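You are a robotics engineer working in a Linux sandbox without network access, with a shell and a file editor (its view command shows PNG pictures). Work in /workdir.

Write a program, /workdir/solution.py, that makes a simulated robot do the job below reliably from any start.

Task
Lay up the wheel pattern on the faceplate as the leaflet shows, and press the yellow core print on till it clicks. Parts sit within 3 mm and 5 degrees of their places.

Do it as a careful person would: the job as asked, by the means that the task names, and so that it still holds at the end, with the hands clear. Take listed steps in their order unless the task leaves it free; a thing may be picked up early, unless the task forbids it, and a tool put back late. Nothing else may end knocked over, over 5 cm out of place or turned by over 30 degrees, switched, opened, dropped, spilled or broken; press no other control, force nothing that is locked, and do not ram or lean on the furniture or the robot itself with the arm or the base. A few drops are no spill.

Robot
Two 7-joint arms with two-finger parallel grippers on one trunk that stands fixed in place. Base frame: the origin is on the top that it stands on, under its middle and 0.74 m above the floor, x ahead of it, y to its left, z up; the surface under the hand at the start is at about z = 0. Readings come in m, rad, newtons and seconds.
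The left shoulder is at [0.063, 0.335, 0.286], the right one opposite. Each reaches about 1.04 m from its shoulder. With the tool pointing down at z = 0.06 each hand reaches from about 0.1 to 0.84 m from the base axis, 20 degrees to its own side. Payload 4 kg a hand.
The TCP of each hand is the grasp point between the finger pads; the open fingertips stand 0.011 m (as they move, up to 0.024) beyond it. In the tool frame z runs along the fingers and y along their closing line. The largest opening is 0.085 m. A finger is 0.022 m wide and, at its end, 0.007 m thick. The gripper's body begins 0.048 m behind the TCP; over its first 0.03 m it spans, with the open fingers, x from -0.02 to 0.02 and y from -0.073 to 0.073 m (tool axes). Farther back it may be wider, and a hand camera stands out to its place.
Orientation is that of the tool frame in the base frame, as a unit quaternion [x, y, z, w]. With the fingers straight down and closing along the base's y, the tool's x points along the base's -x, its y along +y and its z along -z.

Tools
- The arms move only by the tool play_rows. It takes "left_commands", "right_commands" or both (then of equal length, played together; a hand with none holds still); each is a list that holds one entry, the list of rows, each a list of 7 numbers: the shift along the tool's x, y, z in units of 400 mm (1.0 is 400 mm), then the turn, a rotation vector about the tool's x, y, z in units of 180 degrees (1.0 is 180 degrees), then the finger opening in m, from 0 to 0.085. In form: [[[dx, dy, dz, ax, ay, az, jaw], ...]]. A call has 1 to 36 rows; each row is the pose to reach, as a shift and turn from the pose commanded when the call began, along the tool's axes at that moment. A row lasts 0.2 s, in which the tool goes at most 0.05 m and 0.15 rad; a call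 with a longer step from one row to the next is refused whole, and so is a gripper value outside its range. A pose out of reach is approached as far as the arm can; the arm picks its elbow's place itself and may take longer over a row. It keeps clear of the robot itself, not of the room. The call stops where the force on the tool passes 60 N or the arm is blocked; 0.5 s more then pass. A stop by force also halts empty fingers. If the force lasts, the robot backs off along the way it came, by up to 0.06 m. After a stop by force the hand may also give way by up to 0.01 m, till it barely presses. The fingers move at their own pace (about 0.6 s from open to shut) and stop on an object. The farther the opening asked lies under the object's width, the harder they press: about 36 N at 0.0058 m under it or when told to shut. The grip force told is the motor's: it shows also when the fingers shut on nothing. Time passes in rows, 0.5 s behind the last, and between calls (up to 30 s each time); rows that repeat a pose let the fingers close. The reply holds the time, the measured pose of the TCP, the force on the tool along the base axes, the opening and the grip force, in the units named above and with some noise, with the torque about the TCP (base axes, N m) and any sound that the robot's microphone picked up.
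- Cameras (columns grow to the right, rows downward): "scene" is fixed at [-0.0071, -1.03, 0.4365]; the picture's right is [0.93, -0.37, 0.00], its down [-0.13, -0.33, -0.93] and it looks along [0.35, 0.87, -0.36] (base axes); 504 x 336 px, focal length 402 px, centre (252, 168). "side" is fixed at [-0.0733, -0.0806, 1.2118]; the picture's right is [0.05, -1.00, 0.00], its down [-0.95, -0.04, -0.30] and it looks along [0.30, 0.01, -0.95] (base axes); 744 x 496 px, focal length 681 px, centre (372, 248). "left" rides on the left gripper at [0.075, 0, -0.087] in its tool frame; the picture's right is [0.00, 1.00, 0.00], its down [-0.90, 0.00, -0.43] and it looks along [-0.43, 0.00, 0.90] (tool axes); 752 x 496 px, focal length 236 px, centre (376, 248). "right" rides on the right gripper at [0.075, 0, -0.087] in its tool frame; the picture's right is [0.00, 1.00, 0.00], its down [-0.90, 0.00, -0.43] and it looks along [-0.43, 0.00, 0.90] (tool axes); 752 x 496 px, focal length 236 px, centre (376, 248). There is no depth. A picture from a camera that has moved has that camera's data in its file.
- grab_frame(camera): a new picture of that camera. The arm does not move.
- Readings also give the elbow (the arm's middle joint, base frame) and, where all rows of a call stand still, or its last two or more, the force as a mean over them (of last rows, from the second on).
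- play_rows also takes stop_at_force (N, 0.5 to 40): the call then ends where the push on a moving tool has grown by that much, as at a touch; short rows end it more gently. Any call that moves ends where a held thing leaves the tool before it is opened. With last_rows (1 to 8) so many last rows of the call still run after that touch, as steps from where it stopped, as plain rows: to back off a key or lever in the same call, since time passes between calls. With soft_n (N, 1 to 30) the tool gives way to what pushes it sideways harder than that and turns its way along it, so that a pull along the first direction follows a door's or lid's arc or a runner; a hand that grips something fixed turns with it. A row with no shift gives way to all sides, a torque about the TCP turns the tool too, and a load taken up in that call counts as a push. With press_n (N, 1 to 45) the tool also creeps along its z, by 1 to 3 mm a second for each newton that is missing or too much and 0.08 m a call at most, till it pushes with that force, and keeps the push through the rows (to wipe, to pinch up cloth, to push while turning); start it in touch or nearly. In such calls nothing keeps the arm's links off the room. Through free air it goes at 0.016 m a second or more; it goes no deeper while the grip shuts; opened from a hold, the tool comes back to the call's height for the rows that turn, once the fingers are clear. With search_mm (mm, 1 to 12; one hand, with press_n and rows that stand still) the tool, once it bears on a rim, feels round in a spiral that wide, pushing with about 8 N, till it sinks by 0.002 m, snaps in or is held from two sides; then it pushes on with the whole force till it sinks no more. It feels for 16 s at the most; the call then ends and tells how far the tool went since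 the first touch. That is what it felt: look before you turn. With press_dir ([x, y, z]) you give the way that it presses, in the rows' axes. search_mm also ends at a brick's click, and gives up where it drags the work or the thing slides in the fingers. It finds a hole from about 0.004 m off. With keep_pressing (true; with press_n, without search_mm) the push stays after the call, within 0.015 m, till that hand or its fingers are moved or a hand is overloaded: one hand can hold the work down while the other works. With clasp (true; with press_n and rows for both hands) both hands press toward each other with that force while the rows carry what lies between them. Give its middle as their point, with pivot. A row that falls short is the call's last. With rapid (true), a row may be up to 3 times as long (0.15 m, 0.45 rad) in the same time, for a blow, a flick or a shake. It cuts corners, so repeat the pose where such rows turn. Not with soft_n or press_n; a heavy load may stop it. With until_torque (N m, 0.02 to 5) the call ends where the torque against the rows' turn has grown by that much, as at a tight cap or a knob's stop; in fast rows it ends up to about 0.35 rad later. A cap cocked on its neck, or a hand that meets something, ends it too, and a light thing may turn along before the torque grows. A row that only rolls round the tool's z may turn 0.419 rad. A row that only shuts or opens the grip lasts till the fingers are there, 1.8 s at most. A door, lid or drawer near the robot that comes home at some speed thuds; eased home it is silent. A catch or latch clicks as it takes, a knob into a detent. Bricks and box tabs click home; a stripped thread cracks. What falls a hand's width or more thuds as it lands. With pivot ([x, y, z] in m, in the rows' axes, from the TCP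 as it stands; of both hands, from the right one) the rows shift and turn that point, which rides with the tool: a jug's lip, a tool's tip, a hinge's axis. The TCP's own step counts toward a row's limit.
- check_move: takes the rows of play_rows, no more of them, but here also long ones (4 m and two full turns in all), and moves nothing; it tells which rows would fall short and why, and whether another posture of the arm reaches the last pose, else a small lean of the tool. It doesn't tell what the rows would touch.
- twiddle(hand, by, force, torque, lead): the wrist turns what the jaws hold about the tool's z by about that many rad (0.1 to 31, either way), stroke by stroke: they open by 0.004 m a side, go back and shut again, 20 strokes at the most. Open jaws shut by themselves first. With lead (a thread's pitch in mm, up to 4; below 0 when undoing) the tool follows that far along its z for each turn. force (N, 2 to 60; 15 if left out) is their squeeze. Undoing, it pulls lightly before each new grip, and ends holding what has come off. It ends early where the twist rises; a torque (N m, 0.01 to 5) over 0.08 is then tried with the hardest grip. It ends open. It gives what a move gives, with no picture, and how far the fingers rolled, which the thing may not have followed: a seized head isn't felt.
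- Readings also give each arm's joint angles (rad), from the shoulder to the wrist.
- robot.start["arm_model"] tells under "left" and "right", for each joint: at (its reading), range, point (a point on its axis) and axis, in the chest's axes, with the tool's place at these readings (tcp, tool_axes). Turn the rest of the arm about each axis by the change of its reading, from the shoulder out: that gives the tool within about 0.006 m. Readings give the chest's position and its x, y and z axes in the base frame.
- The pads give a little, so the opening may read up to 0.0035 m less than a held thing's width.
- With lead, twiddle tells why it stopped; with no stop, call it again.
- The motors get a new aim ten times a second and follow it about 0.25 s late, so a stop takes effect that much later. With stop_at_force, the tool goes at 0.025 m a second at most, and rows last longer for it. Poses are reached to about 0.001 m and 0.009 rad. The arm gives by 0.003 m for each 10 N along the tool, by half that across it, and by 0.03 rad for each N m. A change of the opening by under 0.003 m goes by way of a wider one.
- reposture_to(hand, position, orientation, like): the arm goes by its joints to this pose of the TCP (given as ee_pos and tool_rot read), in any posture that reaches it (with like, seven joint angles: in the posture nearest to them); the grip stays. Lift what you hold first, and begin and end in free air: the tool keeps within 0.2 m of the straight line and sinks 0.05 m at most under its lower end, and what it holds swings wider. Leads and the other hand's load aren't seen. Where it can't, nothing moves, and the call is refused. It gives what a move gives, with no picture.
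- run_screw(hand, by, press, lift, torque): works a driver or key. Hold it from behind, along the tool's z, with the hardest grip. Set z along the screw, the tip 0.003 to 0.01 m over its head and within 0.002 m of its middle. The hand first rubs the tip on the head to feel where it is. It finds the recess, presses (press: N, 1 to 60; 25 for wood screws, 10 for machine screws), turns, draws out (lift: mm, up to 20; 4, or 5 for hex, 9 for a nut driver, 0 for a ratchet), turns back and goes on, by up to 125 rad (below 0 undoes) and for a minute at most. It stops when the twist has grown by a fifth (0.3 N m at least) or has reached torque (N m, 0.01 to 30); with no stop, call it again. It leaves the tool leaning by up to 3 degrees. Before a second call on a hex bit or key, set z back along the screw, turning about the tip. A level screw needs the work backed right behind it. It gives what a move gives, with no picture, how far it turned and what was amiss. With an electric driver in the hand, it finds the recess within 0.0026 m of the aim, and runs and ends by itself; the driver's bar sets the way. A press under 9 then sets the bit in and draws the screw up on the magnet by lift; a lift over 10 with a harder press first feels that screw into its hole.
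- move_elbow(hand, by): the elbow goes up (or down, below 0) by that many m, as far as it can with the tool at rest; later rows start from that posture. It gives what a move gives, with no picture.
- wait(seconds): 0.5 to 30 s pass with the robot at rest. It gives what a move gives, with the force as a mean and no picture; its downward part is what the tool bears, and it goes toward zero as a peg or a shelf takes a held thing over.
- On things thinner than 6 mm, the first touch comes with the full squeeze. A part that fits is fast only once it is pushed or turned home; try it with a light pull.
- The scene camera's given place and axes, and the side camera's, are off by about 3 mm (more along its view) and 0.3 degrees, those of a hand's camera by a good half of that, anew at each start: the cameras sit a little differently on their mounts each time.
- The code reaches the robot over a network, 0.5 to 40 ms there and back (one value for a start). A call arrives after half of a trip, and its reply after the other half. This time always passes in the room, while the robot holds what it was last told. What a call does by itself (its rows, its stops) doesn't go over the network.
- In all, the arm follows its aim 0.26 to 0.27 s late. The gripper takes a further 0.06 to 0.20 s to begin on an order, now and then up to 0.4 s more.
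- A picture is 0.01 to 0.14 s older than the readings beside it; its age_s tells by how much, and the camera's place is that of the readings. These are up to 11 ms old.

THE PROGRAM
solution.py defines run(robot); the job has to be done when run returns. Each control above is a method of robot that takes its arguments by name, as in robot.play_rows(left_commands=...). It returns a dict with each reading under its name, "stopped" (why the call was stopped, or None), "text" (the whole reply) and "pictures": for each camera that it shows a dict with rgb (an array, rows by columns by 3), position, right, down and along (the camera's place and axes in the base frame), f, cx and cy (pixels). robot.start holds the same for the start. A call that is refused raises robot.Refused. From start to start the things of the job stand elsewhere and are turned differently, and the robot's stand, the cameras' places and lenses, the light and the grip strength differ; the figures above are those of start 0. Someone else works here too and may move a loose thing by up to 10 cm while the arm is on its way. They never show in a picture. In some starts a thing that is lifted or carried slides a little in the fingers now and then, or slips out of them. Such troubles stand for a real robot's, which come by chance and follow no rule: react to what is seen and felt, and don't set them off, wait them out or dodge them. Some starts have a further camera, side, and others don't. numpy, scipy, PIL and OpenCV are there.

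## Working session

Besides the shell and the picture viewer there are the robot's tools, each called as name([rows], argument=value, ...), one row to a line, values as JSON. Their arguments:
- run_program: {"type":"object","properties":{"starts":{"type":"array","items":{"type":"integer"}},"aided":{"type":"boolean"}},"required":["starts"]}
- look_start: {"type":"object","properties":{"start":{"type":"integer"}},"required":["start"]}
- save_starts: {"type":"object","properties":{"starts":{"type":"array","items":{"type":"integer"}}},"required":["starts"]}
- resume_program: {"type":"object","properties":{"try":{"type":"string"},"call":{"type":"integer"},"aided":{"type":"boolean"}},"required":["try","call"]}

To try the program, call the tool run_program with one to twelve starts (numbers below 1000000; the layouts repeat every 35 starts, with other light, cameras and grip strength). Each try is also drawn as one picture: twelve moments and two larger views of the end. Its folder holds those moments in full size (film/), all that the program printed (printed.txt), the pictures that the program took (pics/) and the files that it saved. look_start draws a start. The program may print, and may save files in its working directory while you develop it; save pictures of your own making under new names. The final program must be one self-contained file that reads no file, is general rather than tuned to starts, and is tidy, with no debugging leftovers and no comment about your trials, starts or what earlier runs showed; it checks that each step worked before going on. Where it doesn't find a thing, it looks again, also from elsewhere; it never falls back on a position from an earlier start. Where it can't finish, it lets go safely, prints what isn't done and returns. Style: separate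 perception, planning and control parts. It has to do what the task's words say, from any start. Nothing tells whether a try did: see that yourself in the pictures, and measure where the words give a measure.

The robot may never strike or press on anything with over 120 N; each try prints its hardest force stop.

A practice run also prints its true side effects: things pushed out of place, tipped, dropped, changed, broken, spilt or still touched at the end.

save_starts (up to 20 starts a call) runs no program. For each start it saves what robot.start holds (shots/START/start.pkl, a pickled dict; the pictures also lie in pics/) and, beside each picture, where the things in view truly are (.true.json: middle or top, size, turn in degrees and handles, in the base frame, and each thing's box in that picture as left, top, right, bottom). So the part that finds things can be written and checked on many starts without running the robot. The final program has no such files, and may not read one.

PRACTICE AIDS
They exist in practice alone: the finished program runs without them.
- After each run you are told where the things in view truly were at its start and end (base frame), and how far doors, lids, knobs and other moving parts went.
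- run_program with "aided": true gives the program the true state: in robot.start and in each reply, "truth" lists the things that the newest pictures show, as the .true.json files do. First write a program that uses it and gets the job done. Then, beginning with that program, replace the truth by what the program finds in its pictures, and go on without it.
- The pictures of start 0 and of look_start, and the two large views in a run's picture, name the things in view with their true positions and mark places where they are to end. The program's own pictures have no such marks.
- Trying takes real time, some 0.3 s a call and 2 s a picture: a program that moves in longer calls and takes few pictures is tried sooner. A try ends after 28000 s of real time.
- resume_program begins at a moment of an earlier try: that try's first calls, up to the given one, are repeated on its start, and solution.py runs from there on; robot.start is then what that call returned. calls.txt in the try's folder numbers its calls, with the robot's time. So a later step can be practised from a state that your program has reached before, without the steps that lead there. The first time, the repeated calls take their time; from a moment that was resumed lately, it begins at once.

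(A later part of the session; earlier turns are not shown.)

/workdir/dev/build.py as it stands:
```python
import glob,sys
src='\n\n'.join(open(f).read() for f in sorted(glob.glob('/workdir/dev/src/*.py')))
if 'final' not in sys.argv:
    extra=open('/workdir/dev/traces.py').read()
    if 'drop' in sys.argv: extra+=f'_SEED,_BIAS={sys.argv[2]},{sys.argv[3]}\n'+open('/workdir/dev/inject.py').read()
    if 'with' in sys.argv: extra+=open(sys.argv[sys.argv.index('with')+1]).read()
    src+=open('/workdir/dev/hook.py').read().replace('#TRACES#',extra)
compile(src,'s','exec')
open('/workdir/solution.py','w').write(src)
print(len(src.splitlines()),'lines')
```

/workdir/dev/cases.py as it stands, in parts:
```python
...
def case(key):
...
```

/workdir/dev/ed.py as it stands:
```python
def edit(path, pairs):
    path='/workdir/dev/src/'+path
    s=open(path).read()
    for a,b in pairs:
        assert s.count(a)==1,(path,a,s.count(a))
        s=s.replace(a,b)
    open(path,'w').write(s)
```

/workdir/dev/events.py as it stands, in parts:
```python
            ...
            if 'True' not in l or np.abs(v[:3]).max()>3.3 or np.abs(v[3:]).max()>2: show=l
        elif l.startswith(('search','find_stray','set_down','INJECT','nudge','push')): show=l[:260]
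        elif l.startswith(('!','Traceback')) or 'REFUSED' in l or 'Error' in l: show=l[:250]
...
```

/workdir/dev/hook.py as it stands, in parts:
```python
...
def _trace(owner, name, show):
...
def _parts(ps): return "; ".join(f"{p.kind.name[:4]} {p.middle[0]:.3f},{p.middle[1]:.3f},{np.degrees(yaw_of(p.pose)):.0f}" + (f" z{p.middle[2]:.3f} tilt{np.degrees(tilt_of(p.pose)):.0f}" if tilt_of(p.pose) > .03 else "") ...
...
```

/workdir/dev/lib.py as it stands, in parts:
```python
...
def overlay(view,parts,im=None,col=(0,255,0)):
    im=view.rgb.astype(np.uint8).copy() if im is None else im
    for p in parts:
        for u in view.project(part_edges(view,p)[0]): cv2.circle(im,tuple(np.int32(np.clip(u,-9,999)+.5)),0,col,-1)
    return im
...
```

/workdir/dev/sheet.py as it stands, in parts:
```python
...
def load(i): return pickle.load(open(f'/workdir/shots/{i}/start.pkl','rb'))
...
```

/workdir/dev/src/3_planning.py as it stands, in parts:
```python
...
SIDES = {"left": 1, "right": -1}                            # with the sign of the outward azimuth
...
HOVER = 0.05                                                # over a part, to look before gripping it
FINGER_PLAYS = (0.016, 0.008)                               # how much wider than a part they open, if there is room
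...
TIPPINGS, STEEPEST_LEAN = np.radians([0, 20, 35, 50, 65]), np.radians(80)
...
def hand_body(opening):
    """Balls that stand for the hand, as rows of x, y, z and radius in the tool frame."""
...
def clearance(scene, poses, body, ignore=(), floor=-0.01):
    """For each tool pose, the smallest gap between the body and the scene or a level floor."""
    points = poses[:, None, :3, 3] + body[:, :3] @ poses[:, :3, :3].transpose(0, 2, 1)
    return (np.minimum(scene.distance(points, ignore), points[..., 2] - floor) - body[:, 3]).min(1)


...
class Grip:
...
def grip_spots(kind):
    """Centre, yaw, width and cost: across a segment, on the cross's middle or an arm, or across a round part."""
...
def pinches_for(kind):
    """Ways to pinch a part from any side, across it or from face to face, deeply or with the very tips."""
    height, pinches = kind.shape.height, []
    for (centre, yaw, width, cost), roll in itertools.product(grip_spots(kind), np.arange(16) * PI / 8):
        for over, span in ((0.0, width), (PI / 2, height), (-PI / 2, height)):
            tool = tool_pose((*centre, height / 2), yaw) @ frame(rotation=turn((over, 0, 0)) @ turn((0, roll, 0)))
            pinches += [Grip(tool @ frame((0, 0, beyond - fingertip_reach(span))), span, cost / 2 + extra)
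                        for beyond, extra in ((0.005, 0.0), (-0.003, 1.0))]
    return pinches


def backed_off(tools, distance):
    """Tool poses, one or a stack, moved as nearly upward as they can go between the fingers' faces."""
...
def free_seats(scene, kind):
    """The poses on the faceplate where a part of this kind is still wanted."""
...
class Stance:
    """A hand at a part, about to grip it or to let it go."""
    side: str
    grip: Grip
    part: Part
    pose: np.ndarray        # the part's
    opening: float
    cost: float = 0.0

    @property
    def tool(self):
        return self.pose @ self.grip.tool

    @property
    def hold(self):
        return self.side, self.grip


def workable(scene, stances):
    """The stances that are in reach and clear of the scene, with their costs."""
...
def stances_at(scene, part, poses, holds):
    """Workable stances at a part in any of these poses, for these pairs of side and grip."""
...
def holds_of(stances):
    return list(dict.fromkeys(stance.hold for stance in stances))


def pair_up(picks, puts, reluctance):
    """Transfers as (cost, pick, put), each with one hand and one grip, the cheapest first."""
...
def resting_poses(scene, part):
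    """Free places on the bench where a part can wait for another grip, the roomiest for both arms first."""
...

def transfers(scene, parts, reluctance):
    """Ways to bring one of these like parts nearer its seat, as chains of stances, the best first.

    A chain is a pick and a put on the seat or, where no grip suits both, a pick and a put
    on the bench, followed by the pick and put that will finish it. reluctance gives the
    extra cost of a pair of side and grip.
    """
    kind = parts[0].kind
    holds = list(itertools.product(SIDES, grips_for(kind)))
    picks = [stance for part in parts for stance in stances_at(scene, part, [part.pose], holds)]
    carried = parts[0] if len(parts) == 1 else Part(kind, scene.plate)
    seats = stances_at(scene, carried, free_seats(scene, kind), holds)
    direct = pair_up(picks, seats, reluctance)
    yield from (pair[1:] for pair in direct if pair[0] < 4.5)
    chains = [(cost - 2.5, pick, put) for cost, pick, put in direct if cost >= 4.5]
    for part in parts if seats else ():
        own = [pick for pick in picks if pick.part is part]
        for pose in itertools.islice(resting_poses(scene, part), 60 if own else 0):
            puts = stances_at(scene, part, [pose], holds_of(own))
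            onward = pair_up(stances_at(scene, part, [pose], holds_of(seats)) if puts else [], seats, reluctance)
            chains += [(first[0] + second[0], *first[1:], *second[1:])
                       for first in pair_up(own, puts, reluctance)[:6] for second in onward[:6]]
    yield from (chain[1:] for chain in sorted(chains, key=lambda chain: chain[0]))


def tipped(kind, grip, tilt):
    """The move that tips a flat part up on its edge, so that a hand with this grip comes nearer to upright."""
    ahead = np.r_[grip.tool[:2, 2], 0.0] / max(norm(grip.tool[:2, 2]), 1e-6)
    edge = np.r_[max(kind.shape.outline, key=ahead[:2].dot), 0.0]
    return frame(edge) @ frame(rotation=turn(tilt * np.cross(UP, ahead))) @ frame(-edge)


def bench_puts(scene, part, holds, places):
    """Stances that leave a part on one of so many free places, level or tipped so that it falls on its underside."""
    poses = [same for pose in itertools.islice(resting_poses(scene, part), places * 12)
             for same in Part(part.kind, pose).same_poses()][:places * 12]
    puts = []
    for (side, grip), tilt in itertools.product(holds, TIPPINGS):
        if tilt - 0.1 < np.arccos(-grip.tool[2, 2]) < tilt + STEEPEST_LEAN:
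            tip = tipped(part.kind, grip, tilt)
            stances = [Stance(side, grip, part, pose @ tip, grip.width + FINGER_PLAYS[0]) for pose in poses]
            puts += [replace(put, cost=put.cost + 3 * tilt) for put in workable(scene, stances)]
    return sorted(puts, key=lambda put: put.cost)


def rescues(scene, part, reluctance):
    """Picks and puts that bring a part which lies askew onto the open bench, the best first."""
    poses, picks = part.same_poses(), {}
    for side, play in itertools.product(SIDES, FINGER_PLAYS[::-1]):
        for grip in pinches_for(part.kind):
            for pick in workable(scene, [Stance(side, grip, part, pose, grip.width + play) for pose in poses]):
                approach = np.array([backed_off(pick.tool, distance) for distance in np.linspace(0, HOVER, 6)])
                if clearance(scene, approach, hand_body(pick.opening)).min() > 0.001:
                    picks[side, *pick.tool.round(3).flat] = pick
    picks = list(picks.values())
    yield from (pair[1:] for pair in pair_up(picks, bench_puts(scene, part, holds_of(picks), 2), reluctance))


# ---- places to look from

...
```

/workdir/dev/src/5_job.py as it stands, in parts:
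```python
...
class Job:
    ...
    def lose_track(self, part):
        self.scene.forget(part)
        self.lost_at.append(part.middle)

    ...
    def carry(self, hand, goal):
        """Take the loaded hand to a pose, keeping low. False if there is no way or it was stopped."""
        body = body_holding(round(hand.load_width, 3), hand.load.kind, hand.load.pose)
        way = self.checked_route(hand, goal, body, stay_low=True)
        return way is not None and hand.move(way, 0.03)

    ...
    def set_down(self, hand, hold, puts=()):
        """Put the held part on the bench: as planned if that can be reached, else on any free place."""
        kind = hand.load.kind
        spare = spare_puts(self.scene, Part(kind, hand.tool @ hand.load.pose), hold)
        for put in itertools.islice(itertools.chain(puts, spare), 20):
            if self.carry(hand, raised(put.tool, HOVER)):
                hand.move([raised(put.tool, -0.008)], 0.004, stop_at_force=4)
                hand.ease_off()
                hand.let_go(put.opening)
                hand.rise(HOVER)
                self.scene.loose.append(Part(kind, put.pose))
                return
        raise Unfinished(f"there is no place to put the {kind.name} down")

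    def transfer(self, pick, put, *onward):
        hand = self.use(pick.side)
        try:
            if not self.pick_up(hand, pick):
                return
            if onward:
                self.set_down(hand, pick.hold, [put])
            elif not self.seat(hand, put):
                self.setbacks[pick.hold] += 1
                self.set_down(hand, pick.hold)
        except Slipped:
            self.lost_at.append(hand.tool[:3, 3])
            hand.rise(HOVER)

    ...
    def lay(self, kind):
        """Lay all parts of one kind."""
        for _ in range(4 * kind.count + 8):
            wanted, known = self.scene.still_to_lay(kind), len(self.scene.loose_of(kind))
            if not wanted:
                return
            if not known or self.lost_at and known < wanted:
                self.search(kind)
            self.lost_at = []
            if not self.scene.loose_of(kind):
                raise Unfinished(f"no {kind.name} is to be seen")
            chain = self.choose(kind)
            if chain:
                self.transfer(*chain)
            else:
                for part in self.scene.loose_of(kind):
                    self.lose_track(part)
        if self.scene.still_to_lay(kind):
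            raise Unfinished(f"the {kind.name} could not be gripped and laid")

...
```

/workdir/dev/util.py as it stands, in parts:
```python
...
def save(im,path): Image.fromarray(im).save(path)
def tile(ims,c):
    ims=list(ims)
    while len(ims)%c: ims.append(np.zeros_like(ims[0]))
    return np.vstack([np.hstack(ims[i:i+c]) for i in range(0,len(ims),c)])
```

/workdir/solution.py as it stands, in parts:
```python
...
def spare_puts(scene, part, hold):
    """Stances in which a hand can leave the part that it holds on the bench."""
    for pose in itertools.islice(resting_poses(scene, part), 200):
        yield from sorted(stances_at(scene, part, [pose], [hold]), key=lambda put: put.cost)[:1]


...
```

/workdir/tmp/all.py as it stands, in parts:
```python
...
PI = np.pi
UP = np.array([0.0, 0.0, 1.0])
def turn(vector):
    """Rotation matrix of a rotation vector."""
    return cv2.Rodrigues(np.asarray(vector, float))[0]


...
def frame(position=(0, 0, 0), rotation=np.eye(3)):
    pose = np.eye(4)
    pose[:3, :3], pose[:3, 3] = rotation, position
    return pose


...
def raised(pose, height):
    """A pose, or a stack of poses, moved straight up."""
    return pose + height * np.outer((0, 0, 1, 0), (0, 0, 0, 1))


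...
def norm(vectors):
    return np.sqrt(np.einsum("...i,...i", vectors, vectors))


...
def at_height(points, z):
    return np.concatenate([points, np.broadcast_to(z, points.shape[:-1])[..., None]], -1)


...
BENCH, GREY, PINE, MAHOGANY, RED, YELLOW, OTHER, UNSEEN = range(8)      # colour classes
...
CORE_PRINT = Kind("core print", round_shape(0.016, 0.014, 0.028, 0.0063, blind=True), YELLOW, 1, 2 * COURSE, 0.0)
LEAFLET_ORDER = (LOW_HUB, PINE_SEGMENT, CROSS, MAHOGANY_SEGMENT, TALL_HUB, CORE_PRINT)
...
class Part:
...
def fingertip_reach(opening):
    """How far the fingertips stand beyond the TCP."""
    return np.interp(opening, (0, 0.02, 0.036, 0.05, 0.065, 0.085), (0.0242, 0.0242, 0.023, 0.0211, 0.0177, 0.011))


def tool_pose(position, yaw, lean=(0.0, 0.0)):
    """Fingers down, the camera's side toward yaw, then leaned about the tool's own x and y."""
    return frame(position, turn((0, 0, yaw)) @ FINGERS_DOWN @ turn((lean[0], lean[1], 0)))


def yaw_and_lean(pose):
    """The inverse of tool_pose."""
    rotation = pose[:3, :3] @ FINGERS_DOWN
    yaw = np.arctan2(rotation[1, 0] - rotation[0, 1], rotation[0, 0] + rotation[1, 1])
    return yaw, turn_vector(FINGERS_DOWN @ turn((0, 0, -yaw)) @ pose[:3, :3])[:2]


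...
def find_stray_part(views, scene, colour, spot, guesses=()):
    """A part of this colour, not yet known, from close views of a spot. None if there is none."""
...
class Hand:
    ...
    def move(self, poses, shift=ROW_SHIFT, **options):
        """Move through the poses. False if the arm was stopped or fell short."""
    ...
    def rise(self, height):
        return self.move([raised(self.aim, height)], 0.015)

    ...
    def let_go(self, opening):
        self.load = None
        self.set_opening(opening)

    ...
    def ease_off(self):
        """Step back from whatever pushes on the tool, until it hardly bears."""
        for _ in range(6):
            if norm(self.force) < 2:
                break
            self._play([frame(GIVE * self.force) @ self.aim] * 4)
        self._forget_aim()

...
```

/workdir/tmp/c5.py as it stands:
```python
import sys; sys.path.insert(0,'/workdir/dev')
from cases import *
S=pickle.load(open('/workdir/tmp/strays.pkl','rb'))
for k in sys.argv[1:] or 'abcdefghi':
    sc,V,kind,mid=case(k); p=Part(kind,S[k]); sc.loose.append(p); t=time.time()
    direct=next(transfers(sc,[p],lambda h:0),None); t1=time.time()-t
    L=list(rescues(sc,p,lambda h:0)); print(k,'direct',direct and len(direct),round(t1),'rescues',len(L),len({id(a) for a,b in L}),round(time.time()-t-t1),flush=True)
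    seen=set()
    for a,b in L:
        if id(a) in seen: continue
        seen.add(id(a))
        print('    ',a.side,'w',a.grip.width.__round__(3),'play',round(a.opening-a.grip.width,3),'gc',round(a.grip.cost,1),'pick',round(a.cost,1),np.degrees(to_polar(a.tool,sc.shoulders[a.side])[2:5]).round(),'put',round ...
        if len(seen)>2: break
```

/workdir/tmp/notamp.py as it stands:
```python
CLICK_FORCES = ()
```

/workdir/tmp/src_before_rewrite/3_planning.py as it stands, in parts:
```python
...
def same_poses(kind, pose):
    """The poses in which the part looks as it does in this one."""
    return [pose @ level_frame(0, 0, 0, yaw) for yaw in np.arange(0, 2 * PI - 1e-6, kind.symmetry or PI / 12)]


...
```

```bash
cd /workdir/dev; python - <<'EOF'
from ed import edit
edit('3_planning.py',[
('''    height, pinches = kind.shape.height, []
    for (centre, yaw, width, cost), roll in itertools.product(grip_spots(kind), np.arange(16) * PI / 8):
        for over, span in ((0.0, width), (PI / 2, height), (-PI / 2, height)):
            tool = tool_pose((*centre, height / 2), yaw) @ frame(rotation=turn((over, 0, 0)) @ turn((0, roll, 0)))
            pinches += [Grip(tool @ frame((0, 0, beyond - fingertip_reach(span))), span, cost / 2 + extra)
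                        for beyond, extra in ((0.005, 0.0), (-0.003, 1.0))]
    return pinches
''','''    height, pinches = kind.shape.height, []
    for over, spot, roll in itertools.product((0.0, PI / 2, -PI / 2), grip_spots(kind), np.arange(16) * PI / 8):
        centre, yaw, width, cost = spot
        width = height if over else width
        tool = tool_pose((*centre, height / 2), yaw) @ frame(rotation=turn((over, 0, 0)) @ turn((0, roll, 0)))
        pinches += [Grip(tool @ frame((0, 0, beyond - fingertip_reach(width))), width, cost / 2 + extra)
                    for beyond, extra in ((0.005, 0.0), (-0.003, 1.0))]
    return pinches
'''),
('''    opening: float
    cost: float = 0.0
''','''    opening: float
    cost: float = 0.0
    on_seat: bool = False
'''),
('''    seats = stances_at(scene, carried, free_seats(scene, kind), holds)
''','''    seats = [replace(put, on_seat=True) for put in stances_at(scene, carried, free_seats(scene, kind), holds)]
'''),
('''    A chain is a pick and a put on the seat or, where no grip suits both, a pick and a put
    on the bench, followed by the pick and put that will finish it. reluctance gives the
    extra cost of a pair of side and grip.
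''','''    A chain is a pick and a put on the seat or, where no grip suits both, a pick and a put
    on the bench, followed by the pick and put that will finish it. Rescues come last.
    reluctance gives the extra cost of a pair of side and grip.
'''),
('''    yield from (chain[1:] for chain in sorted(chains, key=lambda chain: chain[0]))
''','''    yield from (chain[1:] for chain in sorted(chains, key=lambda chain: chain[0]))
    for part in parts if seats else ():
        yield from rescues(scene, part, reluctance)
'''),
])
s=open('src/3_planning.py').read()
a=s.index('def tipped(kind'); b=s.index('# ---- places to look from')
new='''def tipped(kind, grip, tilt):
    """The move that tips a flat part up on its edge, so that a hand with this grip comes nearer to upright."""
    ahead = np.r_[grip.tool[:2, 2], 0.0] / max(norm(grip.tool[:2, 2]), 1e-6)
    edge = at_height(kind.shape.outline[np.argmax(kind.shape.outline @ ahead[:2])], 0.0)
    return frame(edge, turn(tilt * np.cross(UP, ahead))) @ frame(-edge)


def bench_puts(scene, part, holds, count):
    """Stances that leave a part in one of so many resting poses, level or tipped so that it falls into it."""
    poses = (same for pose in resting_poses(scene, part) for same in Part(part.kind, pose).same_poses())
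    poses, puts = list(itertools.islice(poses, count)), []
    for (side, grip), tilt in itertools.product(holds, TIPPINGS):
        if -0.1 < np.arccos(np.clip(-grip.tool[2, 2], -1, 1)) - tilt < STEEPEST_LEAN:
            tip = tipped(part.kind, grip, tilt)
            stances = [Stance(side, grip, part, pose @ tip, grip.width + FINGER_PLAYS[0]) for pose in poses]
            puts += [replace(put, cost=put.cost + 3 * tilt) for put in workable(scene, stances)]
    return sorted(puts, key=lambda put: put.cost)


def rescues(scene, part, reluctance):
    """Picks and puts that bring a wedged or overturned part onto the open bench, the best first."""
    choices = itertools.product(FINGER_PLAYS[::-1], SIDES, pinches_for(part.kind), part.same_poses())
    stances = [Stance(side, grip, part, pose, grip.width + play) for play, side, grip, pose in choices]
    distinct = {(pick.side, *pick.tool.round(3).flat): pick for pick in workable(scene, stances)}
    approach = np.linspace(0, HOVER, 6)
    picks = [pick for pick in distinct.values()
             if clearance(scene, np.array([backed_off(pick.tool, gap) for gap in approach]),
                          hand_body(pick.opening)).min() > 0.001]
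    picks = sorted(picks, key=lambda pick: pick.cost + pick.grip.cost)[:300]
    return [pair[1:] for pair in pair_up(picks, bench_puts(scene, part, holds_of(picks), 36), reluctance)]


'''
s=s[:a]+s[b:]
c=s.index('def transfers(')
s=s[:c]+new+s[c:]
open('src/3_planning.py','w').write(s)
edit('5_job.py',[
('''        spare = spare_puts(self.scene, Part(kind, hand.tool @ hand.load.pose), hold)
        for put in itertools.islice(itertools.chain(puts, spare), 20):
            if self.carry(hand, raised(put.tool, HOVER)):
                hand.move([raised(put.tool, -0.008)], 0.004, stop_at_force=4)
                hand.ease_off()
                hand.let_go(put.opening)
                hand.rise(HOVER)
                self.scene.loose.append(Part(kind, put.pose))
                return
''','''        for put in [*puts, *bench_puts(self.scene, Part(kind, hand.tool @ hand.load.pose), [hold], 200)[:40]]:
            if self.carry(hand, raised(put.tool, HOVER)):
                hand.move([raised(put.tool, -0.008)], 0.004, stop_at_force=4)
                hand.ease_off()
                hand.let_go(put.opening)
                hand.move([backed_off(hand.aim, HOVER)], 0.01)
                part = Part(kind, put.pose)
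                self.scene.loose.append(part)
                if not part.flat:
                    self.lose_track(part)
                return
'''),
('''    def transfer(self, pick, put, *onward):''','''    def transfer(self, pick, put):'''),
('''            if onward:
''','''            if not put.on_seat:
'''),
('''self.transfer(*chain)''','''self.transfer(*chain[:2])'''),
])
EOF
cd ..; sed -i 's/direct=next(transfers(sc,\[p\],lambda h:0),None)/direct=None/' tmp/c5.py; python tmp/c5.py a b d g | cut -c1-150
```

```text
a direct None 0 rescues 483 11 2
     right w 0.036 play 0.016 gc 1.9 pick 2.0 [66. 15. 20.] put 0.2 [-2.  0.  0.] tilt 0.0 [0.22 0.04 0.04]
     left w 0.036 play 0.016 gc 1.6 pick 2.0 [92. 25. 20.] put 0.5 [72. -0. 22.] tilt 0.0 [0.31 0.07 0.04]
     left w 0.036 play 0.008 gc 1.9 pick 2.2 [-49. -14.   2.] put 0.5 [-80.  -0.  22.] tilt 0.0 [0.4  0.18 0.04]
b direct None 0 rescues 1989 36 6
     right w 0.024 play 0.016 gc 0.0 pick 2.4 [  1. -31. -11.] put 4.6 [ 55. -40.   0.] tilt 50.0 [0.36 0.05 0.05]
     left w 0.024 play 0.016 gc 0.3 pick 2.2 [-62.  34.  40.] put 4.6 [-24.  40.   0.] tilt 50.0 [0.37 0.02 0.06]
     left w 0.024 play 0.016 gc 0.0 pick 2.1 [-33.  31.  11.] put 5.1 [-60.  25.   0.] tilt 65.0 [ 0.33 -0.01  0.06]
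d direct None 0 rescues 1401 41 6
     right w 0.024 play 0.016 gc 0.0 pick 0.9 [-46.  -0.  20.] put 4.7 [ 73. -40.   0.] tilt 50.0 [0.35 0.28 0.04]
     left w 0.024 play 0.016 gc 0.0 pick 1.1 [105.  -0.  20.] put 4.6 [-32. -40.   0.] tilt 50.0 [0.35 0.27 0.04]
     left w 0.024 play 0.016 gc 0.0 pick 1.3 [-75.   0. -20.] put 4.6 [40. 40.  0.] tilt 50.0 [0.31 0.29 0.04]
g direct None 0 rescues 215 14 3
     left w 0.036 play 0.016 gc 0.9 pick 1.5 [ 40.   1. -45.] put 4.6 [-100.    0.   70.] tilt 65.0 [0.38 0.08 0.1 ]
     left w 0.036 play 0.016 gc 0.6 pick 2.2 [ 33.   1. -45.] put 4.5 [-87.  -0.  70.] tilt 65.0 [0.43 0.06 0.1 ]
     right w 0.036 play 0.016 gc 0.9 pick 2.0 [-22.   1. -45.] put 4.5 [56.  0. 70.] tilt 65.0 [0.36 0.12 0.1 ]
```

```bash
cd /workdir/dev; python - <<'EOF'
from ed import edit
edit('3_planning.py',[("    picks = sorted(picks, key=lambda pick: pick.cost + pick.grip.cost)[:300]\n","")])
EOF
cat >> traces.py <<'EOF'
_trace(_G, "rescues", lambda r, s, p, *a: (_parts([p]), len(r)))
_trace(Job, "tamp", lambda r, j, h, s: ("clicked", h.clicked))
EOF
sed -i "s/'nudge','push'/'rescues','tamp'/" events.py
cd ..; python dev/build.py drop 1 1.0 with tmp/notamp.py
```

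```text
1961 lines
```

run_program(starts=[35,36,38,39,40], aided=true)

```text
start 35: the program ran to its end; ended at 1071 s after 629 calls; force stops 0; side effects: none; picture: runs/015_start35/film.png
truly, at the start (base frame, m): notched pine segment middle [0.193, 0.179, 0.012], turned -75.0 degrees; mahogany segment middle [0.255, -0.328, 0.012], turned 2.0 degrees; notched pine segment middle [0.331, 0.108, 0.012], turned 0.0 degrees; mahogany segment middle [0.381, -0.299, 0.012], turned 23.0 degrees; notched pine segment middle [0.407, 0.128, 0.012], turned 1.0 degrees; mahogany segment middle [0.495, -0.299, 0.012], turned 180.0 degrees; notched pine segment middle [0.498, 0.083, 0.012], turned -1.0 degrees; mahogany segment middle [0.248, -0.493, 0.012], turned 127.0 degrees; spoke cross middle [0.377, 0.399, 0.006], turned 123.0 degrees; low hub middle [0.365, -0.421, 0.006], turned 18.0 degrees; tall hub middle [0.222, -0.165, 0.012], turned 19.0 degrees; core print middle [0.468, -0.45, 0.014], turned -71.0 degrees; leaflet middle [0.659, -0.1, 0.133], turned -90.0 degrees
truly, at the end (base frame, m): notched pine segment middle [0.35, -0.177, 0.04], turned -90.0 degrees; mahogany segment middle [0.404, -0.046, 0.064], turned 45.0 degrees; notched pine segment middle [0.426, -0.101, 0.04], turned 0.0 degrees; mahogany segment middle [0.296, -0.046, 0.064], turned 135.0 degrees; notched pine segment middle [0.274, -0.1, 0.04], turned 180.0 degrees; mahogany segment middle [0.296, -0.154, 0.064], turned -135.0 degrees; notched pine segment middle [0.35, -0.023, 0.04], turned 90.0 degrees; mahogany segment middle [0.404, -0.155, 0.064], turned -45.0 degrees; spoke cross middle [0.35, -0.1, 0.046], turned 90.0 degrees; low hub middle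 [0.349, -0.1, 0.034], turned 2.0 degrees; tall hub middle [0.35, -0.099, 0.064], turned 66.0 degrees; core print middle [0.35, -0.1, 0.09], turned 24.0 degrees

start 36: the program ran to its end; ended at 1127 s after 645 calls; force stops 0; side effects: none; picture: runs/015_start36/film.png
truly, at the start (base frame, m): notched pine segment middle [0.268, 0.022, 0.012], turned -17.0 degrees; mahogany segment middle [0.092, -0.508, 0.012], turned 147.0 degrees; notched pine segment middle [0.113, -0.086, 0.012], turned -167.0 degrees; mahogany segment middle [0.29, -0.384, 0.012], turned 31.0 degrees; notched pine segment middle [0.395, 0.026, 0.012], turned 175.0 degrees; mahogany segment middle [0.44, -0.703, 0.012], turned 136.0 degrees; notched pine segment middle [0.499, -0.039, 0.012], turned -1.0 degrees; mahogany segment middle [0.507, -0.433, 0.012], turned -7.0 degrees; spoke cross middle [0.431, 0.285, 0.006], turned -151.0 degrees; low hub middle [0.497, -0.267, 0.006], turned -41.0 degrees; tall hub middle [0.311, -0.5, 0.012], turned 87.0 degrees; core print middle [0.311, -0.56, 0.014], turned 110.0 degrees; leaflet middle [0.659, -0.196, 0.133], turned -90.0 degrees
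truly, at the end (base frame, m): 
Not done: the core print could not be gripped and laid. Still to lay: 1 x core print.

start 38: the program ran to its end; ended at 948 s after 551 calls; force stops 0; side effects: none; picture: runs/015_start38/film.png
truly, at the start (base frame, m): notched pine segment middle [0.054, 0.155, 0.012], turned 156.0 degrees; mahogany segment middle [0.389, -0.421, 0.012], turned 128.0 degrees; notched pine segment middle [0.192, 0.308, 0.012], turned -6.0 degrees; mahogany segment middle [0.204, -0.181, 0.012], turned -166.0 degrees; notched pine segment middle [0.37, 0.306, 0.012], turned 31.0 degrees; mahogany segment middle [0.297, -0.139, 0.012], turned -2.0 degrees; notched pine segment middle [0.386, 0.122, 0.012], turned 177.0 degrees; mahogany segment middle [0.402, -0.179, 0.012], turned 2.0 degrees; spoke cross middle [0.436, 0.542, 0.006], turned -83.0 degrees; low hub middle [0.094, -0.228, 0.006], turned 174.0 degrees; tall hub middle [0.131, -0.058, 0.012], turned -160.0 degrees; core print middle [0.283, -0.314, 0.014], turned -41.0 degrees; leaflet middle [0.555, 0.039, 0.133], turned -90.0 degrees; mahogany plank middle [0.6, -0.462, 0.039], turned -92.0 degrees; mahogany plank middle [0.6, -0.47, 0.013], turned -87.0 degrees
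truly, at the end (base frame, m): notched pine segment middle [0.327, 0.05, 0.04], turned 0.0 degrees; mahogany segment middle [0.196, -0.004, 0.064], turned -135.0 degrees; notched pine segment middle [0.25, 0.127, 0.04], turned 90.0 degrees; mahogany segment middle [0.195, 0.104, 0.064], turned 135.0 degrees; notched pine segment middle [0.25, -0.027, 0.04], turned -90.0 degrees; mahogany segment middle [0.304, 0.104, 0.064], turned 45.0 degrees; notched pine segment middle [0.173, 0.05, 0.04], turned 180.0 degrees; mahogany segment middle [0.304, -0.005, 0.064], turned -45.0 degrees; spoke cross middle [0.25, 0.05, 0.046], turned -90.0 degrees; low hub middle [0.25, 0.05, 0.034], turned 145.0 degrees; tall hub middle [0.25, 0.05, 0.064], turned -163.0 degrees; core print middle [0.25, 0.05, 0.09], turned -36.0 degrees

start 39: the program ran to its end; ended at 985 s after 591 calls; force stops 0; side effects: none; picture: runs/015_start39/film.png
truly, at the start (base frame, m): notched pine segment middle [0.201, 0.344, 0.012], turned -17.0 degrees; mahogany segment middle [0.147, 0.002, 0.012], turned 3.0 degrees; notched pine segment middle [0.314, 0.419, 0.012], turned -168.0 degrees; mahogany segment middle [0.278, -0.045, 0.012], turned -8.0 degrees; notched pine segment middle [0.413, 0.406, 0.012], turned 4.0 degrees; mahogany segment middle [0.393, -0.006, 0.012], turned -23.0 degrees; notched pine segment middle [0.598, 0.475, 0.012], turned -124.0 degrees; mahogany segment middle [0.549, -0.104, 0.012], turned -90.0 degrees; spoke cross middle [0.263, 0.648, 0.006], turned -115.0 degrees; low hub middle [0.128, -0.194, 0.006], turned 71.0 degrees; tall hub middle [0.396, -0.261, 0.012], turned 87.0 degrees; core print middle [0.571, -0.17, 0.014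], turned -2.0 degrees; leaflet middle [0.637, 0.176, 0.133], turned -97.0 degrees
truly, at the end (base frame, m): notched pine segment middle [0.273, 0.2, 0.04], turned -180.0 degrees; mahogany segment middle [0.296, 0.254, 0.064], turned 135.0 degrees; notched pine segment middle [0.351, 0.276, 0.04], turned 90.0 degrees; mahogany segment middle [0.296, 0.145, 0.064], turned -135.0 degrees; notched pine segment middle [0.35, 0.124, 0.04], turned -90.0 degrees; mahogany segment middle [0.404, 0.254, 0.064], turned 45.0 degrees; notched pine segment middle [0.426, 0.2, 0.04], turned 0.0 degrees; mahogany segment middle [0.405, 0.145, 0.064], turned -45.0 degrees; spoke cross middle [0.35, 0.2, 0.046], turned -90.0 degrees; low hub middle [0.35, 0.199, 0.034], turned 79.0 degrees; tall hub middle [0.35, 0.199, 0.064], turned 87.0 degrees; core print middle [0.35, 0.2, 0.09], turned -4.0 degrees

start 40: the program ran to its end; ended at 870 s after 538 calls; force stops 0; side effects: none; picture: runs/015_start40/film.png
truly, at the start (base frame, m): notched pine segment middle [0.164, 0.212, 0.012], turned -9.0 degrees; mahogany segment middle [0.215, -0.331, 0.012], turned 90.0 degrees; notched pine segment middle [0.48, -0.084, 0.012], turned 177.0 degrees; mahogany segment middle [0.188, 0.029, 0.012], turned -158.0 degrees; notched pine segment middle [0.38, 0.189, 0.012], turned -9.0 degrees; mahogany segment middle [0.549, -0.361, 0.012], turned -77.0 degrees; notched pine segment middle [0.478, 0.116, 0.012], turned -6.0 degrees; mahogany segment middle [0.209, -0.47, 0.012], turned 98.0 degrees; spoke cross middle [0.26, 0.487, 0.006], turned -59.0 degrees; low hub middle [0.385, -0.136, 0.006], turned -93.0 degrees; tall hub middle [0.345,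 -0.351, 0.012], turned -17.0 degrees; core print middle [0.078, -0.141, 0.014], turned -48.0 degrees; leaflet middle [0.659, 0.0, 0.133], turned -90.0 degrees
truly, at the end (base frame, m): notched pine segment middle [0.426, 0.0, 0.04], turned 0.0 degrees; mahogany segment middle [0.405, 0.054, 0.064], turned 45.0 degrees; notched pine segment middle [0.351, 0.076, 0.04], turned 90.0 degrees; mahogany segment middle [0.295, -0.054, 0.064], turned -135.0 degrees; notched pine segment middle [0.35, -0.077, 0.04], turned -90.0 degrees; mahogany segment middle [0.404, -0.055, 0.064], turned -45.0 degrees; notched pine segment middle [0.274, 0.0, 0.04], turned -180.0 degrees; mahogany segment middle [0.296, 0.054, 0.064], turned 135.0 degrees; spoke cross middle [0.35, 0.0, 0.046], turned -90.0 degrees; low hub middle [0.35, 0.0, 0.034], turned -93.0 degrees; tall hub middle [0.35, 0.0, 0.064], turned -15.0 degrees; core print middle [0.35, 0.0, 0.09], turned -53.0 degrees
```

```bash
cd /workdir; for i in 35 36 38 39 40; do echo == $i; grep -E "^(INJECT|find_stray|rescues|tamp|Traceback)|heard|FORCE" runs/015_start$i/log.txt | sed 's/array//g; s/ q \[[^]]*\]//; s/np.float64//g' | awk '!s[substr($0,index($0,"]")+1,90)]++' | sed -E "s/find_stray_part \[[0-9.]+s\] \(\(\[[^]]*\]\), /   FS /; s/'press_dir': \[[^]]*\]//" | cut -c1-170 | head -32; done
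```

```text
== 35
INJECT low hub at [ 0.372 -0.144  0.143] from plate 0.049 -> [([0.371, -0.149, 0.034], 5.0, 0)]
   FS 3, ('low  0.372,-0.149,-180', 'support', 0.99))
INJECT pine segment at [ 0.392 -0.105  0.136] from plate 0.042 -> [([0.386, -0.11, 0.07], -46.0, 74)]
   FS 3, ('pine 0.387,-0.110,-46 z0.070 tilt74', 'support', 0.97))
rescues [11.0s] ('pine 0.387,-0.110,-46 z0.070 tilt74', 3530)
   FS 3, ('pine 0.390,0.090,-71', 'support', 1.0))
INJECT pine segment at [ 0.37  -0.007  0.136] from plate 0.095 -> [([0.373, 0.053, 0.028], -179.0, 90)]
   FS 3, ('pine 0.373,0.052,-141 z0.027 tilt90', 'support', 0.89))
rescues [24.0s] ('pine 0.373,0.052,-141 z0.027 tilt90', 9378)
   FS 3, ('pine 0.391,0.063,90', 'support', 0.96))
   FS 3, ('spok 0.449,0.121,103', 'support', 0.93))
INJECT mahogany segment at [ 0.43  -0.235  0.124] from plate 0.157 -> [([0.466, -0.249, 0.012], 166.0, 0)]
   FS 3, ('maho 0.466,-0.249,166', 'support', 0.99))
   FS 3, ('maho 0.265,-0.331,12', 'support', 0.96))
INJECT mahogany segment at [ 0.427 -0.254  0.116] from plate 0.172 -> [([0.427, -0.236, 0.012], -81.0, 0)]
   FS 3, ('maho 0.427,-0.236,-81', 'support', 0.98))
  551 play r 5  t 937.0 [0.4691, -0.4503, 0.0809] w 0.0216 F [-0.4, 0.5, 0.2] stopped in row 5 (right hand): the held thing left the tool; the commanded pose is now the m
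   FS 3, ('core 0.493,-0.484,73 z0.015 tilt96', 'support', 0.99))
rescues [7.2s] ('core 0.493,-0.484,73 z0.015 tilt96', 4503)
INJECT core print at [0.494 0.009 0.088] from plate 0.18 -> [([0.485, 0.012, 0.015], 65.0, 96)]
   FS 3, ('core 0.486,0.013,98 z0.015 tilt96', 'support', 0.99))
  622 play l 6 {'press_n': 30, } t 1058.5 [0.3508, -0.1018, 0.1284] w 0.0016 F [-0.3, 0.4, 2.7] stopped in row 3 (left hand): the held thing left the tool; the commanded 
tamp [0.1s] ('clicked', True)
== 36
INJECT low hub at [ 0.413 -0.219  0.143] from plate 0.065 -> [([0.408, -0.216, 0.034], 157.0, 180)]
   FS 3, ('low  0.409,-0.216,-180', 'support', 0.99))
  110 play r 9  t 198.8 [0.3814, -0.0878, 0.1369] w 0.0455 F [0.5, -0.1, 0.5]  {'heard': 'thud'}
INJECT pine segment at [ 0.356 -0.053  0.135] from plate 0.147 -> [([0.333, -0.036, 0.029], -3.0, 14)]
   FS 3, ('pine 0.333,-0.036,-3 z0.029 tilt13', 'support', 0.99))
INJECT pine segment at [ 0.358 -0.096  0.135] from plate 0.104 -> [([0.427, -0.2, 0.04], 0.0, 0)]
   FS 3, ('pine 0.349,0.022,-47 z0.012 tilt180', 'support', 1.0))
rescues [4.0s] ('pine 0.349,0.022,-47 z0.012 tilt180', 588)
   FS 3, ('pine 0.356,0.041,8', 'support', 0.99))
INJECT pine segment at [ 0.264 -0.201  0.124] from plate 0.086 -> [([0.286, -0.196, 0.076], -164.0, 18)]
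   FS 3, ('pine 0.286,-0.197,-164 z0.076 tilt18', 'support', 0.99))
INJECT mahogany segment at [ 0.328 -0.358  0.116] from plate 0.159 -> [([0.319, -0.363, 0.012], 27.0, 0)]
   FS 3, ('maho 0.319,-0.362,27', 'support', 0.98))
INJECT tall hub at [ 0.358 -0.408  0.079] from plate 0.208 -> [([0.356, -0.415, 0.012], 82.0, 0)]
   FS 3, ('tall 0.357,-0.415,-180', 'support', 0.98))
INJECT core print at [ 0.376 -0.266  0.139] from plate 0.071 -> []
   FS 3, ('core 0.382,-0.229,134 z0.044 tilt89', 'support', 0.96))
rescues [5.0s] ('core 0.382,-0.229,134 z0.044 tilt89', 0)
   FS 3, ('core 0.382,-0.229,134 z0.044 tilt89', 'support', 0.97))
   FS 3, ('core 0.382,-0.229,-49 z0.044 tilt89', 'support', 0.96))
rescues [4.8s] ('core 0.382,-0.229,-49 z0.044 tilt89', 0)
   FS 3, ('core 0.382,-0.229,-49 z0.044 tilt89', 'support', 0.97))
   FS 3, ('core 0.382,-0.230,-49 z0.043 tilt89', 'support', 0.92))
rescues [4.9s] ('core 0.382,-0.230,-49 z0.043 tilt89', 0)
   FS 3, ('core 0.381,-0.229,134 z0.044 tilt89', 'support', 0.97))
rescues [4.9s] ('core 0.381,-0.229,134 z0.044 tilt89', 0)
   FS 3, ('core 0.382,-0.230,132 z0.044 tilt90', 'support', 0.94))
rescues [5.2s] ('core 0.382,-0.230,132 z0.044 tilt90', 0)
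   FS 3, ('core 0.382,-0.229,133 z0.044 tilt89', 'support', 0.96))
rescues [5.3s] ('core 0.382,-0.229,133 z0.044 tilt89', 0)
   FS 3, ('core 0.382,-0.229,133 z0.044 tilt89', 'support', 0.96))
   FS 3, ('core 0.382,-0.229,133 z0.044 tilt89', 'support', 0.96))
== 38
INJECT low hub at [ 0.238 -0.042  0.134] from plate 0.092 -> [([0.24, -0.05, 0.034], -170.0, 0)]
   FS 3, ('low  0.240,-0.051,43', 'support', 1.0))
INJECT pine segment at [0.387 0.24  0.078] from plate 0.234 -> [([0.375, 0.246, 0.023], 41.0, 24)]
   FS 3, ('pine 0.375,0.245,41 z0.023 tilt24', 'support', 0.98))
INJECT pine segment at [0.331 0.076 0.138] from plate 0.085 -> [([0.294, 0.084, 0.047], 162.0, 172)]
   FS 3, ('pine 0.295,0.083,162 z0.048 tilt172', 'support', 0.99))
rescues [1.6s] ('pine 0.295,0.083,162 z0.048 tilt172', 56)
   FS 3, ('pine 0.366,0.300,-157 z0.028 tilt90', 'support', 0.94))
rescues [12.8s] ('pine 0.366,0.300,-157 z0.028 tilt90', 3916)
   FS 3, ('pine 0.310,0.265,86', 'support', 1.0))
INJECT mahogany segment at [ 0.207 -0.108  0.136] from plate 0.164 -> [([0.196, -0.004, 0.064], -135.0, 0)]
   FS 3, ('maho 0.155,-0.144,20 z0.024 tilt18', 'support', 1.0))
INJECT core print at [ 0.278 -0.057  0.14 ] from plate 0.11 -> [([0.274, -0.029, 0.09], -41.0, 0)]
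   FS 3, ('core 0.273,-0.029,9', 'support', 0.95))
  545 play l 6 {'press_n': 30, } t 935.7 [0.2507, 0.0491, 0.1281] w 0.0 F [-1.5, 7.0, 29.1]  {'heard': 'snap'}
tamp [0.0s] ('clicked', True)
== 39
INJECT low hub at [ 0.278 -0.064  0.074] from plate 0.274 -> [([0.269, -0.077, 0.03], 77.0, 0)]
   FS 3, ('low  0.269,-0.076,-180', 'support', 0.99))
INJECT pine segment at [0.375 0.289 0.138] from plate 0.093 -> [([0.348, 0.278, 0.063], -113.0, 94)]
   FS 3, ('pine 0.347,0.279,-111 z0.063 tilt86', 'support', 0.94))
rescues [22.6s] ('pine 0.347,0.279,-111 z0.063 tilt86', 8141)
   FS 3, ('pine 0.407,-0.129,153 z0.012 tilt180', 'support', 1.0))
rescues [2.5s] ('pine 0.407,-0.129,153 z0.012 tilt180', 132)
   FS 3, ('pine 0.415,-0.146,-104', 'support', 1.0))
INJECT spoke cross at [0.391 0.304 0.132] from plate 0.112 -> [([0.421, 0.345, 0.034], -95.0, 23)]
   FS 3, ('spok 0.421,0.346,171 z0.034 tilt24', 'support', 0.93))
INJECT mahogany segment at [0.361 0.05  0.135] from plate 0.15 -> [([0.408, 0.035, 0.036], 169.0, 180)]
   FS 3, ('maho 0.408,0.035,169', 'support', 0.95))
INJECT mahogany segment at [0.41  0.261 0.124] from plate 0.086 -> [([0.401, 0.251, 0.075], 45.0, 26)]
   FS 3, ('maho 0.400,0.251,45 z0.076 tilt26', 'support', 0.93))
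INJECT mahogany segment at [0.282 0.171 0.159] from plate 0.074 -> [([0.281, 0.159, 0.088], 88.0, 0)]
   FS 3, ('maho 0.280,0.160,88', 'support', 0.97))
  540 play r 21  t 907.8 [0.4555, 0.0951, 0.1405] w 0.0391 F [0.2, 0.5, -0.4]  {'heard': 'thud'}
INJECT core print at [0.475 0.071 0.141] from plate 0.179 -> [([0.477, 0.068, 0.014], -4.0, 0)]
   FS 3, ('core 0.477,0.068,-94', 'support', 0.96))
  585 play l 6 {'press_n': 30, } t 974.6 [0.3505, 0.2, 0.1281] w 0.0001 F [-6.0, 3.4, 29.0]  {'heard': 'snap'}
tamp [0.0s] ('clicked', True)
== 40
INJECT pine segment at [0.479 0.09  0.136] from plate 0.158 -> [([0.463, 0.093, 0.028], 138.0, 90)]
   FS 3, ('pine 0.464,0.093,111 z0.027 tilt89', 'support', 0.84))
rescues [18.2s] ('pine 0.464,0.093,111 z0.027 tilt89', 5655)
   FS 3, ('pine 0.350,-0.190,120', 'support', 0.99))
INJECT pine segment at [0.203 0.199 0.077] from plate 0.248 -> [([0.182, 0.211, 0.012], -12.0, 0)]
   FS 3, ('pine 0.182,0.211,-11', 'support', 0.99))
INJECT pine segment at [ 0.455 -0.065  0.136] from plate 0.123 -> [([0.426, 0.001, 0.04], -1.0, 0)]
   FS 3, ('pine 0.492,-0.069,150', 'support', 0.99))
INJECT spoke cross at [0.327 0.437 0.073] from plate 0.438 -> [([0.316, 0.448, 0.006], -63.0, 0)]
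   FS 3, ('spok 0.316,0.448,-63', 'support', 0.98))
INJECT mahogany segment at [ 0.361 -0.293  0.079] from plate 0.293 -> [([0.351, -0.325, 0.012], 97.0, 0)]
   FS 3, None)
INJECT core print at [ 0.15  -0.126  0.079] from plate 0.236 -> [([0.14, -0.127, 0.014], -54.0, 0)]
   FS 3, ('core 0.140,-0.128,-95', 'support', 0.96))
  532 play l 6 {'press_n': 30, } t 857.9 [0.3512, -0.0002, 0.128] w 0.0001 F [-4.0, 6.4, 29.7]  {'heard': 'snap'}
tamp [0.0s] ('clicked', True)
```

View /workdir/runs/015_start39/film.png

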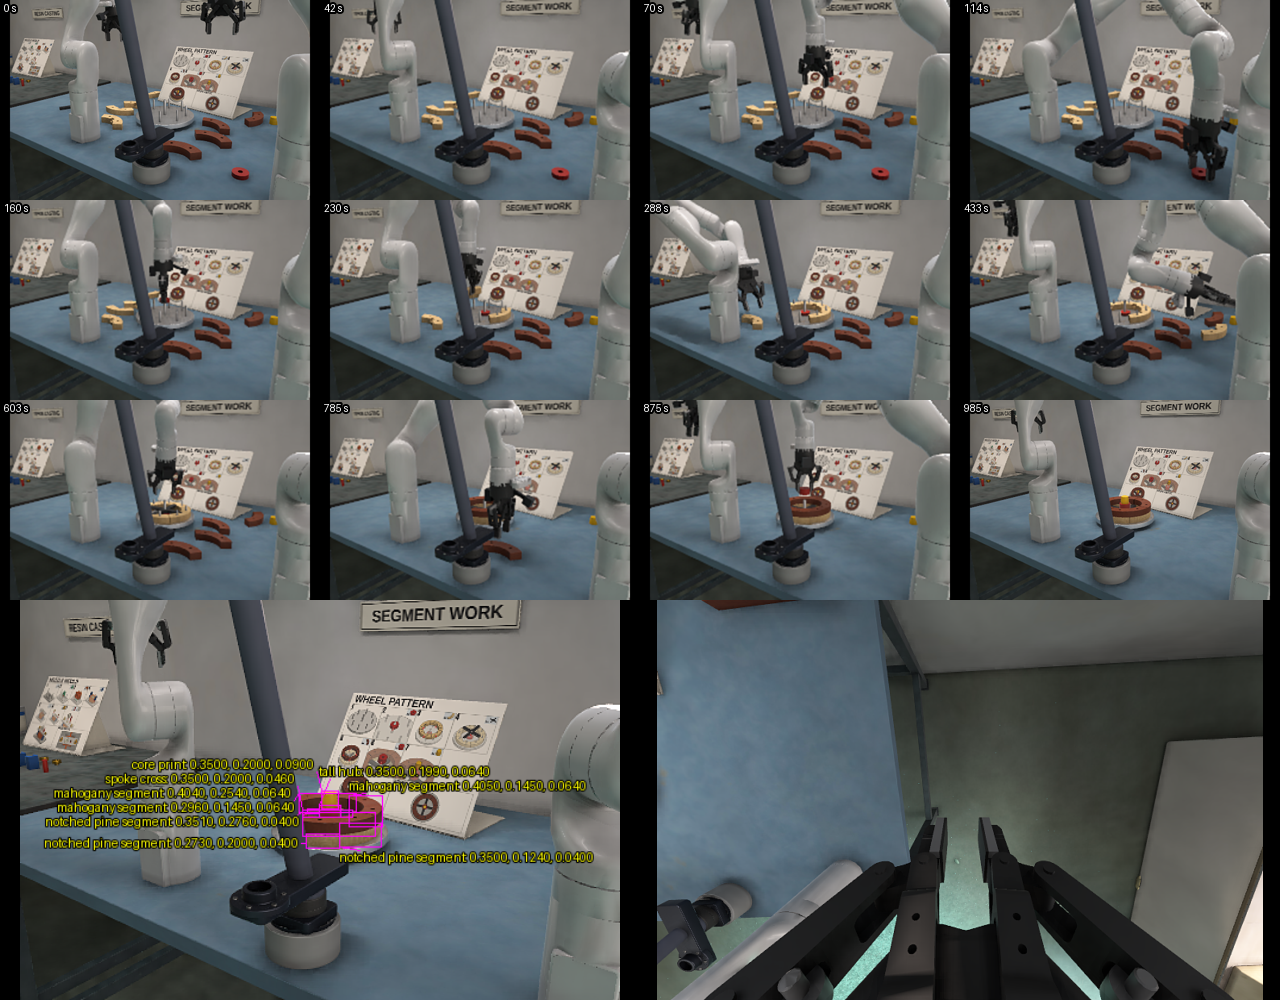

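```bash
cd /workdir; grep -B13 -m1 -E "^find_stray.*core 0.382" runs/015_start36/log.txt | grep " pic "; grep -B16 -A4 -m1 -E "^find_stray.*None" runs/015_start40/log.txt | grep -v " play " | sed 's/array//g' | cut -c1-260
```

```text
  513 pic right
  516 pic right
  519 pic right
  522 pic right
pick_up [0.4s] True
  410 wait r 0 {'seconds': 1.5} t 677.4 [0.3741, -0.2464, 0.0783] w 0.0265 F [-0.2, 0.1, -0.2] q [ 0.   0.7 -0.4  1.9  0.3  1.  -0.2]  
INJECT mahogany segment at [ 0.361 -0.293  0.079] from plate 0.293 -> [([0.351, -0.325, 0.012], 97.0, 0)]
  414 pic right
unexplained_spots [0.0s] [([ 0.355, -0.321])]
  417 pic right
  420 pic right
  423 pic right
find_stray_part [16.8s] (([ 0.355, -0.321]), 3, None)
update_loose_parts [0.2s] core 0.078,-0.142,-0; maho 0.351,-0.325,97; tall 0.348,-0.357,0
search [17.8s] ('mahogany segment', 'maho 0.351,-0.325,97')
choose [0.5s] ('mahogany segment', [('right', 0.8, ([ 0.4  , -0.324,  0.027]), ([-28.,  -0.,   0.])), ('right', 0.8, ([0.334, 0.084, 0.079]), ([-46.,   0.,   0.]))], 1.8)
```

```bash
cd /workdir; cat > tmp/c6.py <<'EOF'
import sys; sys.path.insert(0,'/workdir/dev')
from cases import *
S=pickle.load(open('/workdir/tmp/strays.pkl','rb'))
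for key in ('c',('015_start36',(516,519,522),CORE_PRINT,(.382,-.229,.044))):
    sc,V,kind,mid=case(key)
    if key=='c': p=Part(kind,S['c'])
    else:
        sc.laid=[]
        for k in LEAFLET_ORDER[:-1]: sc.laid+=[Part(k,s) for s in free_seats(sc,k)]
        p=find_stray_part(V,sc,YELLOW,mid); util.save(util.tile([overlay(v,[p])[100:400,200:600] for v in V],3),'tmp/a.png')
    sc.loose.append(p)
    for back in (0,.003,.006,.009):
        rows=[]
        for g in pinches_for(kind):
            if g.cost<1: continue
            T=np.array([q@g.tool@frame((0,0,-back)) for q in p.same_poses()]); T=T[(T[:,2,2]<-.3)&(np.abs(T[:,2,1])<.7)]
            if not len(T): continue
            c=clearance(sc,T,hand_body(g.width+.008),[p]); k=c.argmax(); rows.append((c[k]*1000,g.width*1000,*np.degrees(yaw_and_lean(T[k])[1])))
        for w in {r[1] for r in rows}: print(kind.name,3+back*1000,np.array(max(r for r in rows if r[1]==w)).round(1))
EOF
python tmp/c6.py
```

```text
tall hub 3 [-10.2  24.   30.2 -36.2]
tall hub 3 [-3.2 43.6 -2.1 39.4]
tall hub 6.0 [ -9.6  24.   31.2 -43. ]
tall hub 6.0 [-1.  43.6 -2.1 39.4]
tall hub 9.0 [-9.5 24.  28.2 -8.9]
tall hub 9.0 [ 0.4 43.6 -2.1 39.4]
tall hub 12.0 [ -9.9  24.  -28.4  15.8]
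tall hub 12.0 [  1.4  43.6  15.3 -15.5]
core print 3 [-7.9 32.   7.2  0.7]
core print 3 [-3.3 28.   0.7 -7.2]
core print 6.0 [-7.5 32.   7.2  0.7]
core print 6.0 [-1.7 28.   0.7  0.3]
core print 9.0 [-7.7 32.   7.2  0.7]
core print 9.0 [ 1.3 28.   0.7  0.3]
core print 12.0 [-7.  32.   7.4 23.1]
core print 12.0 [ 4.3 28.   0.7  0.3]
```

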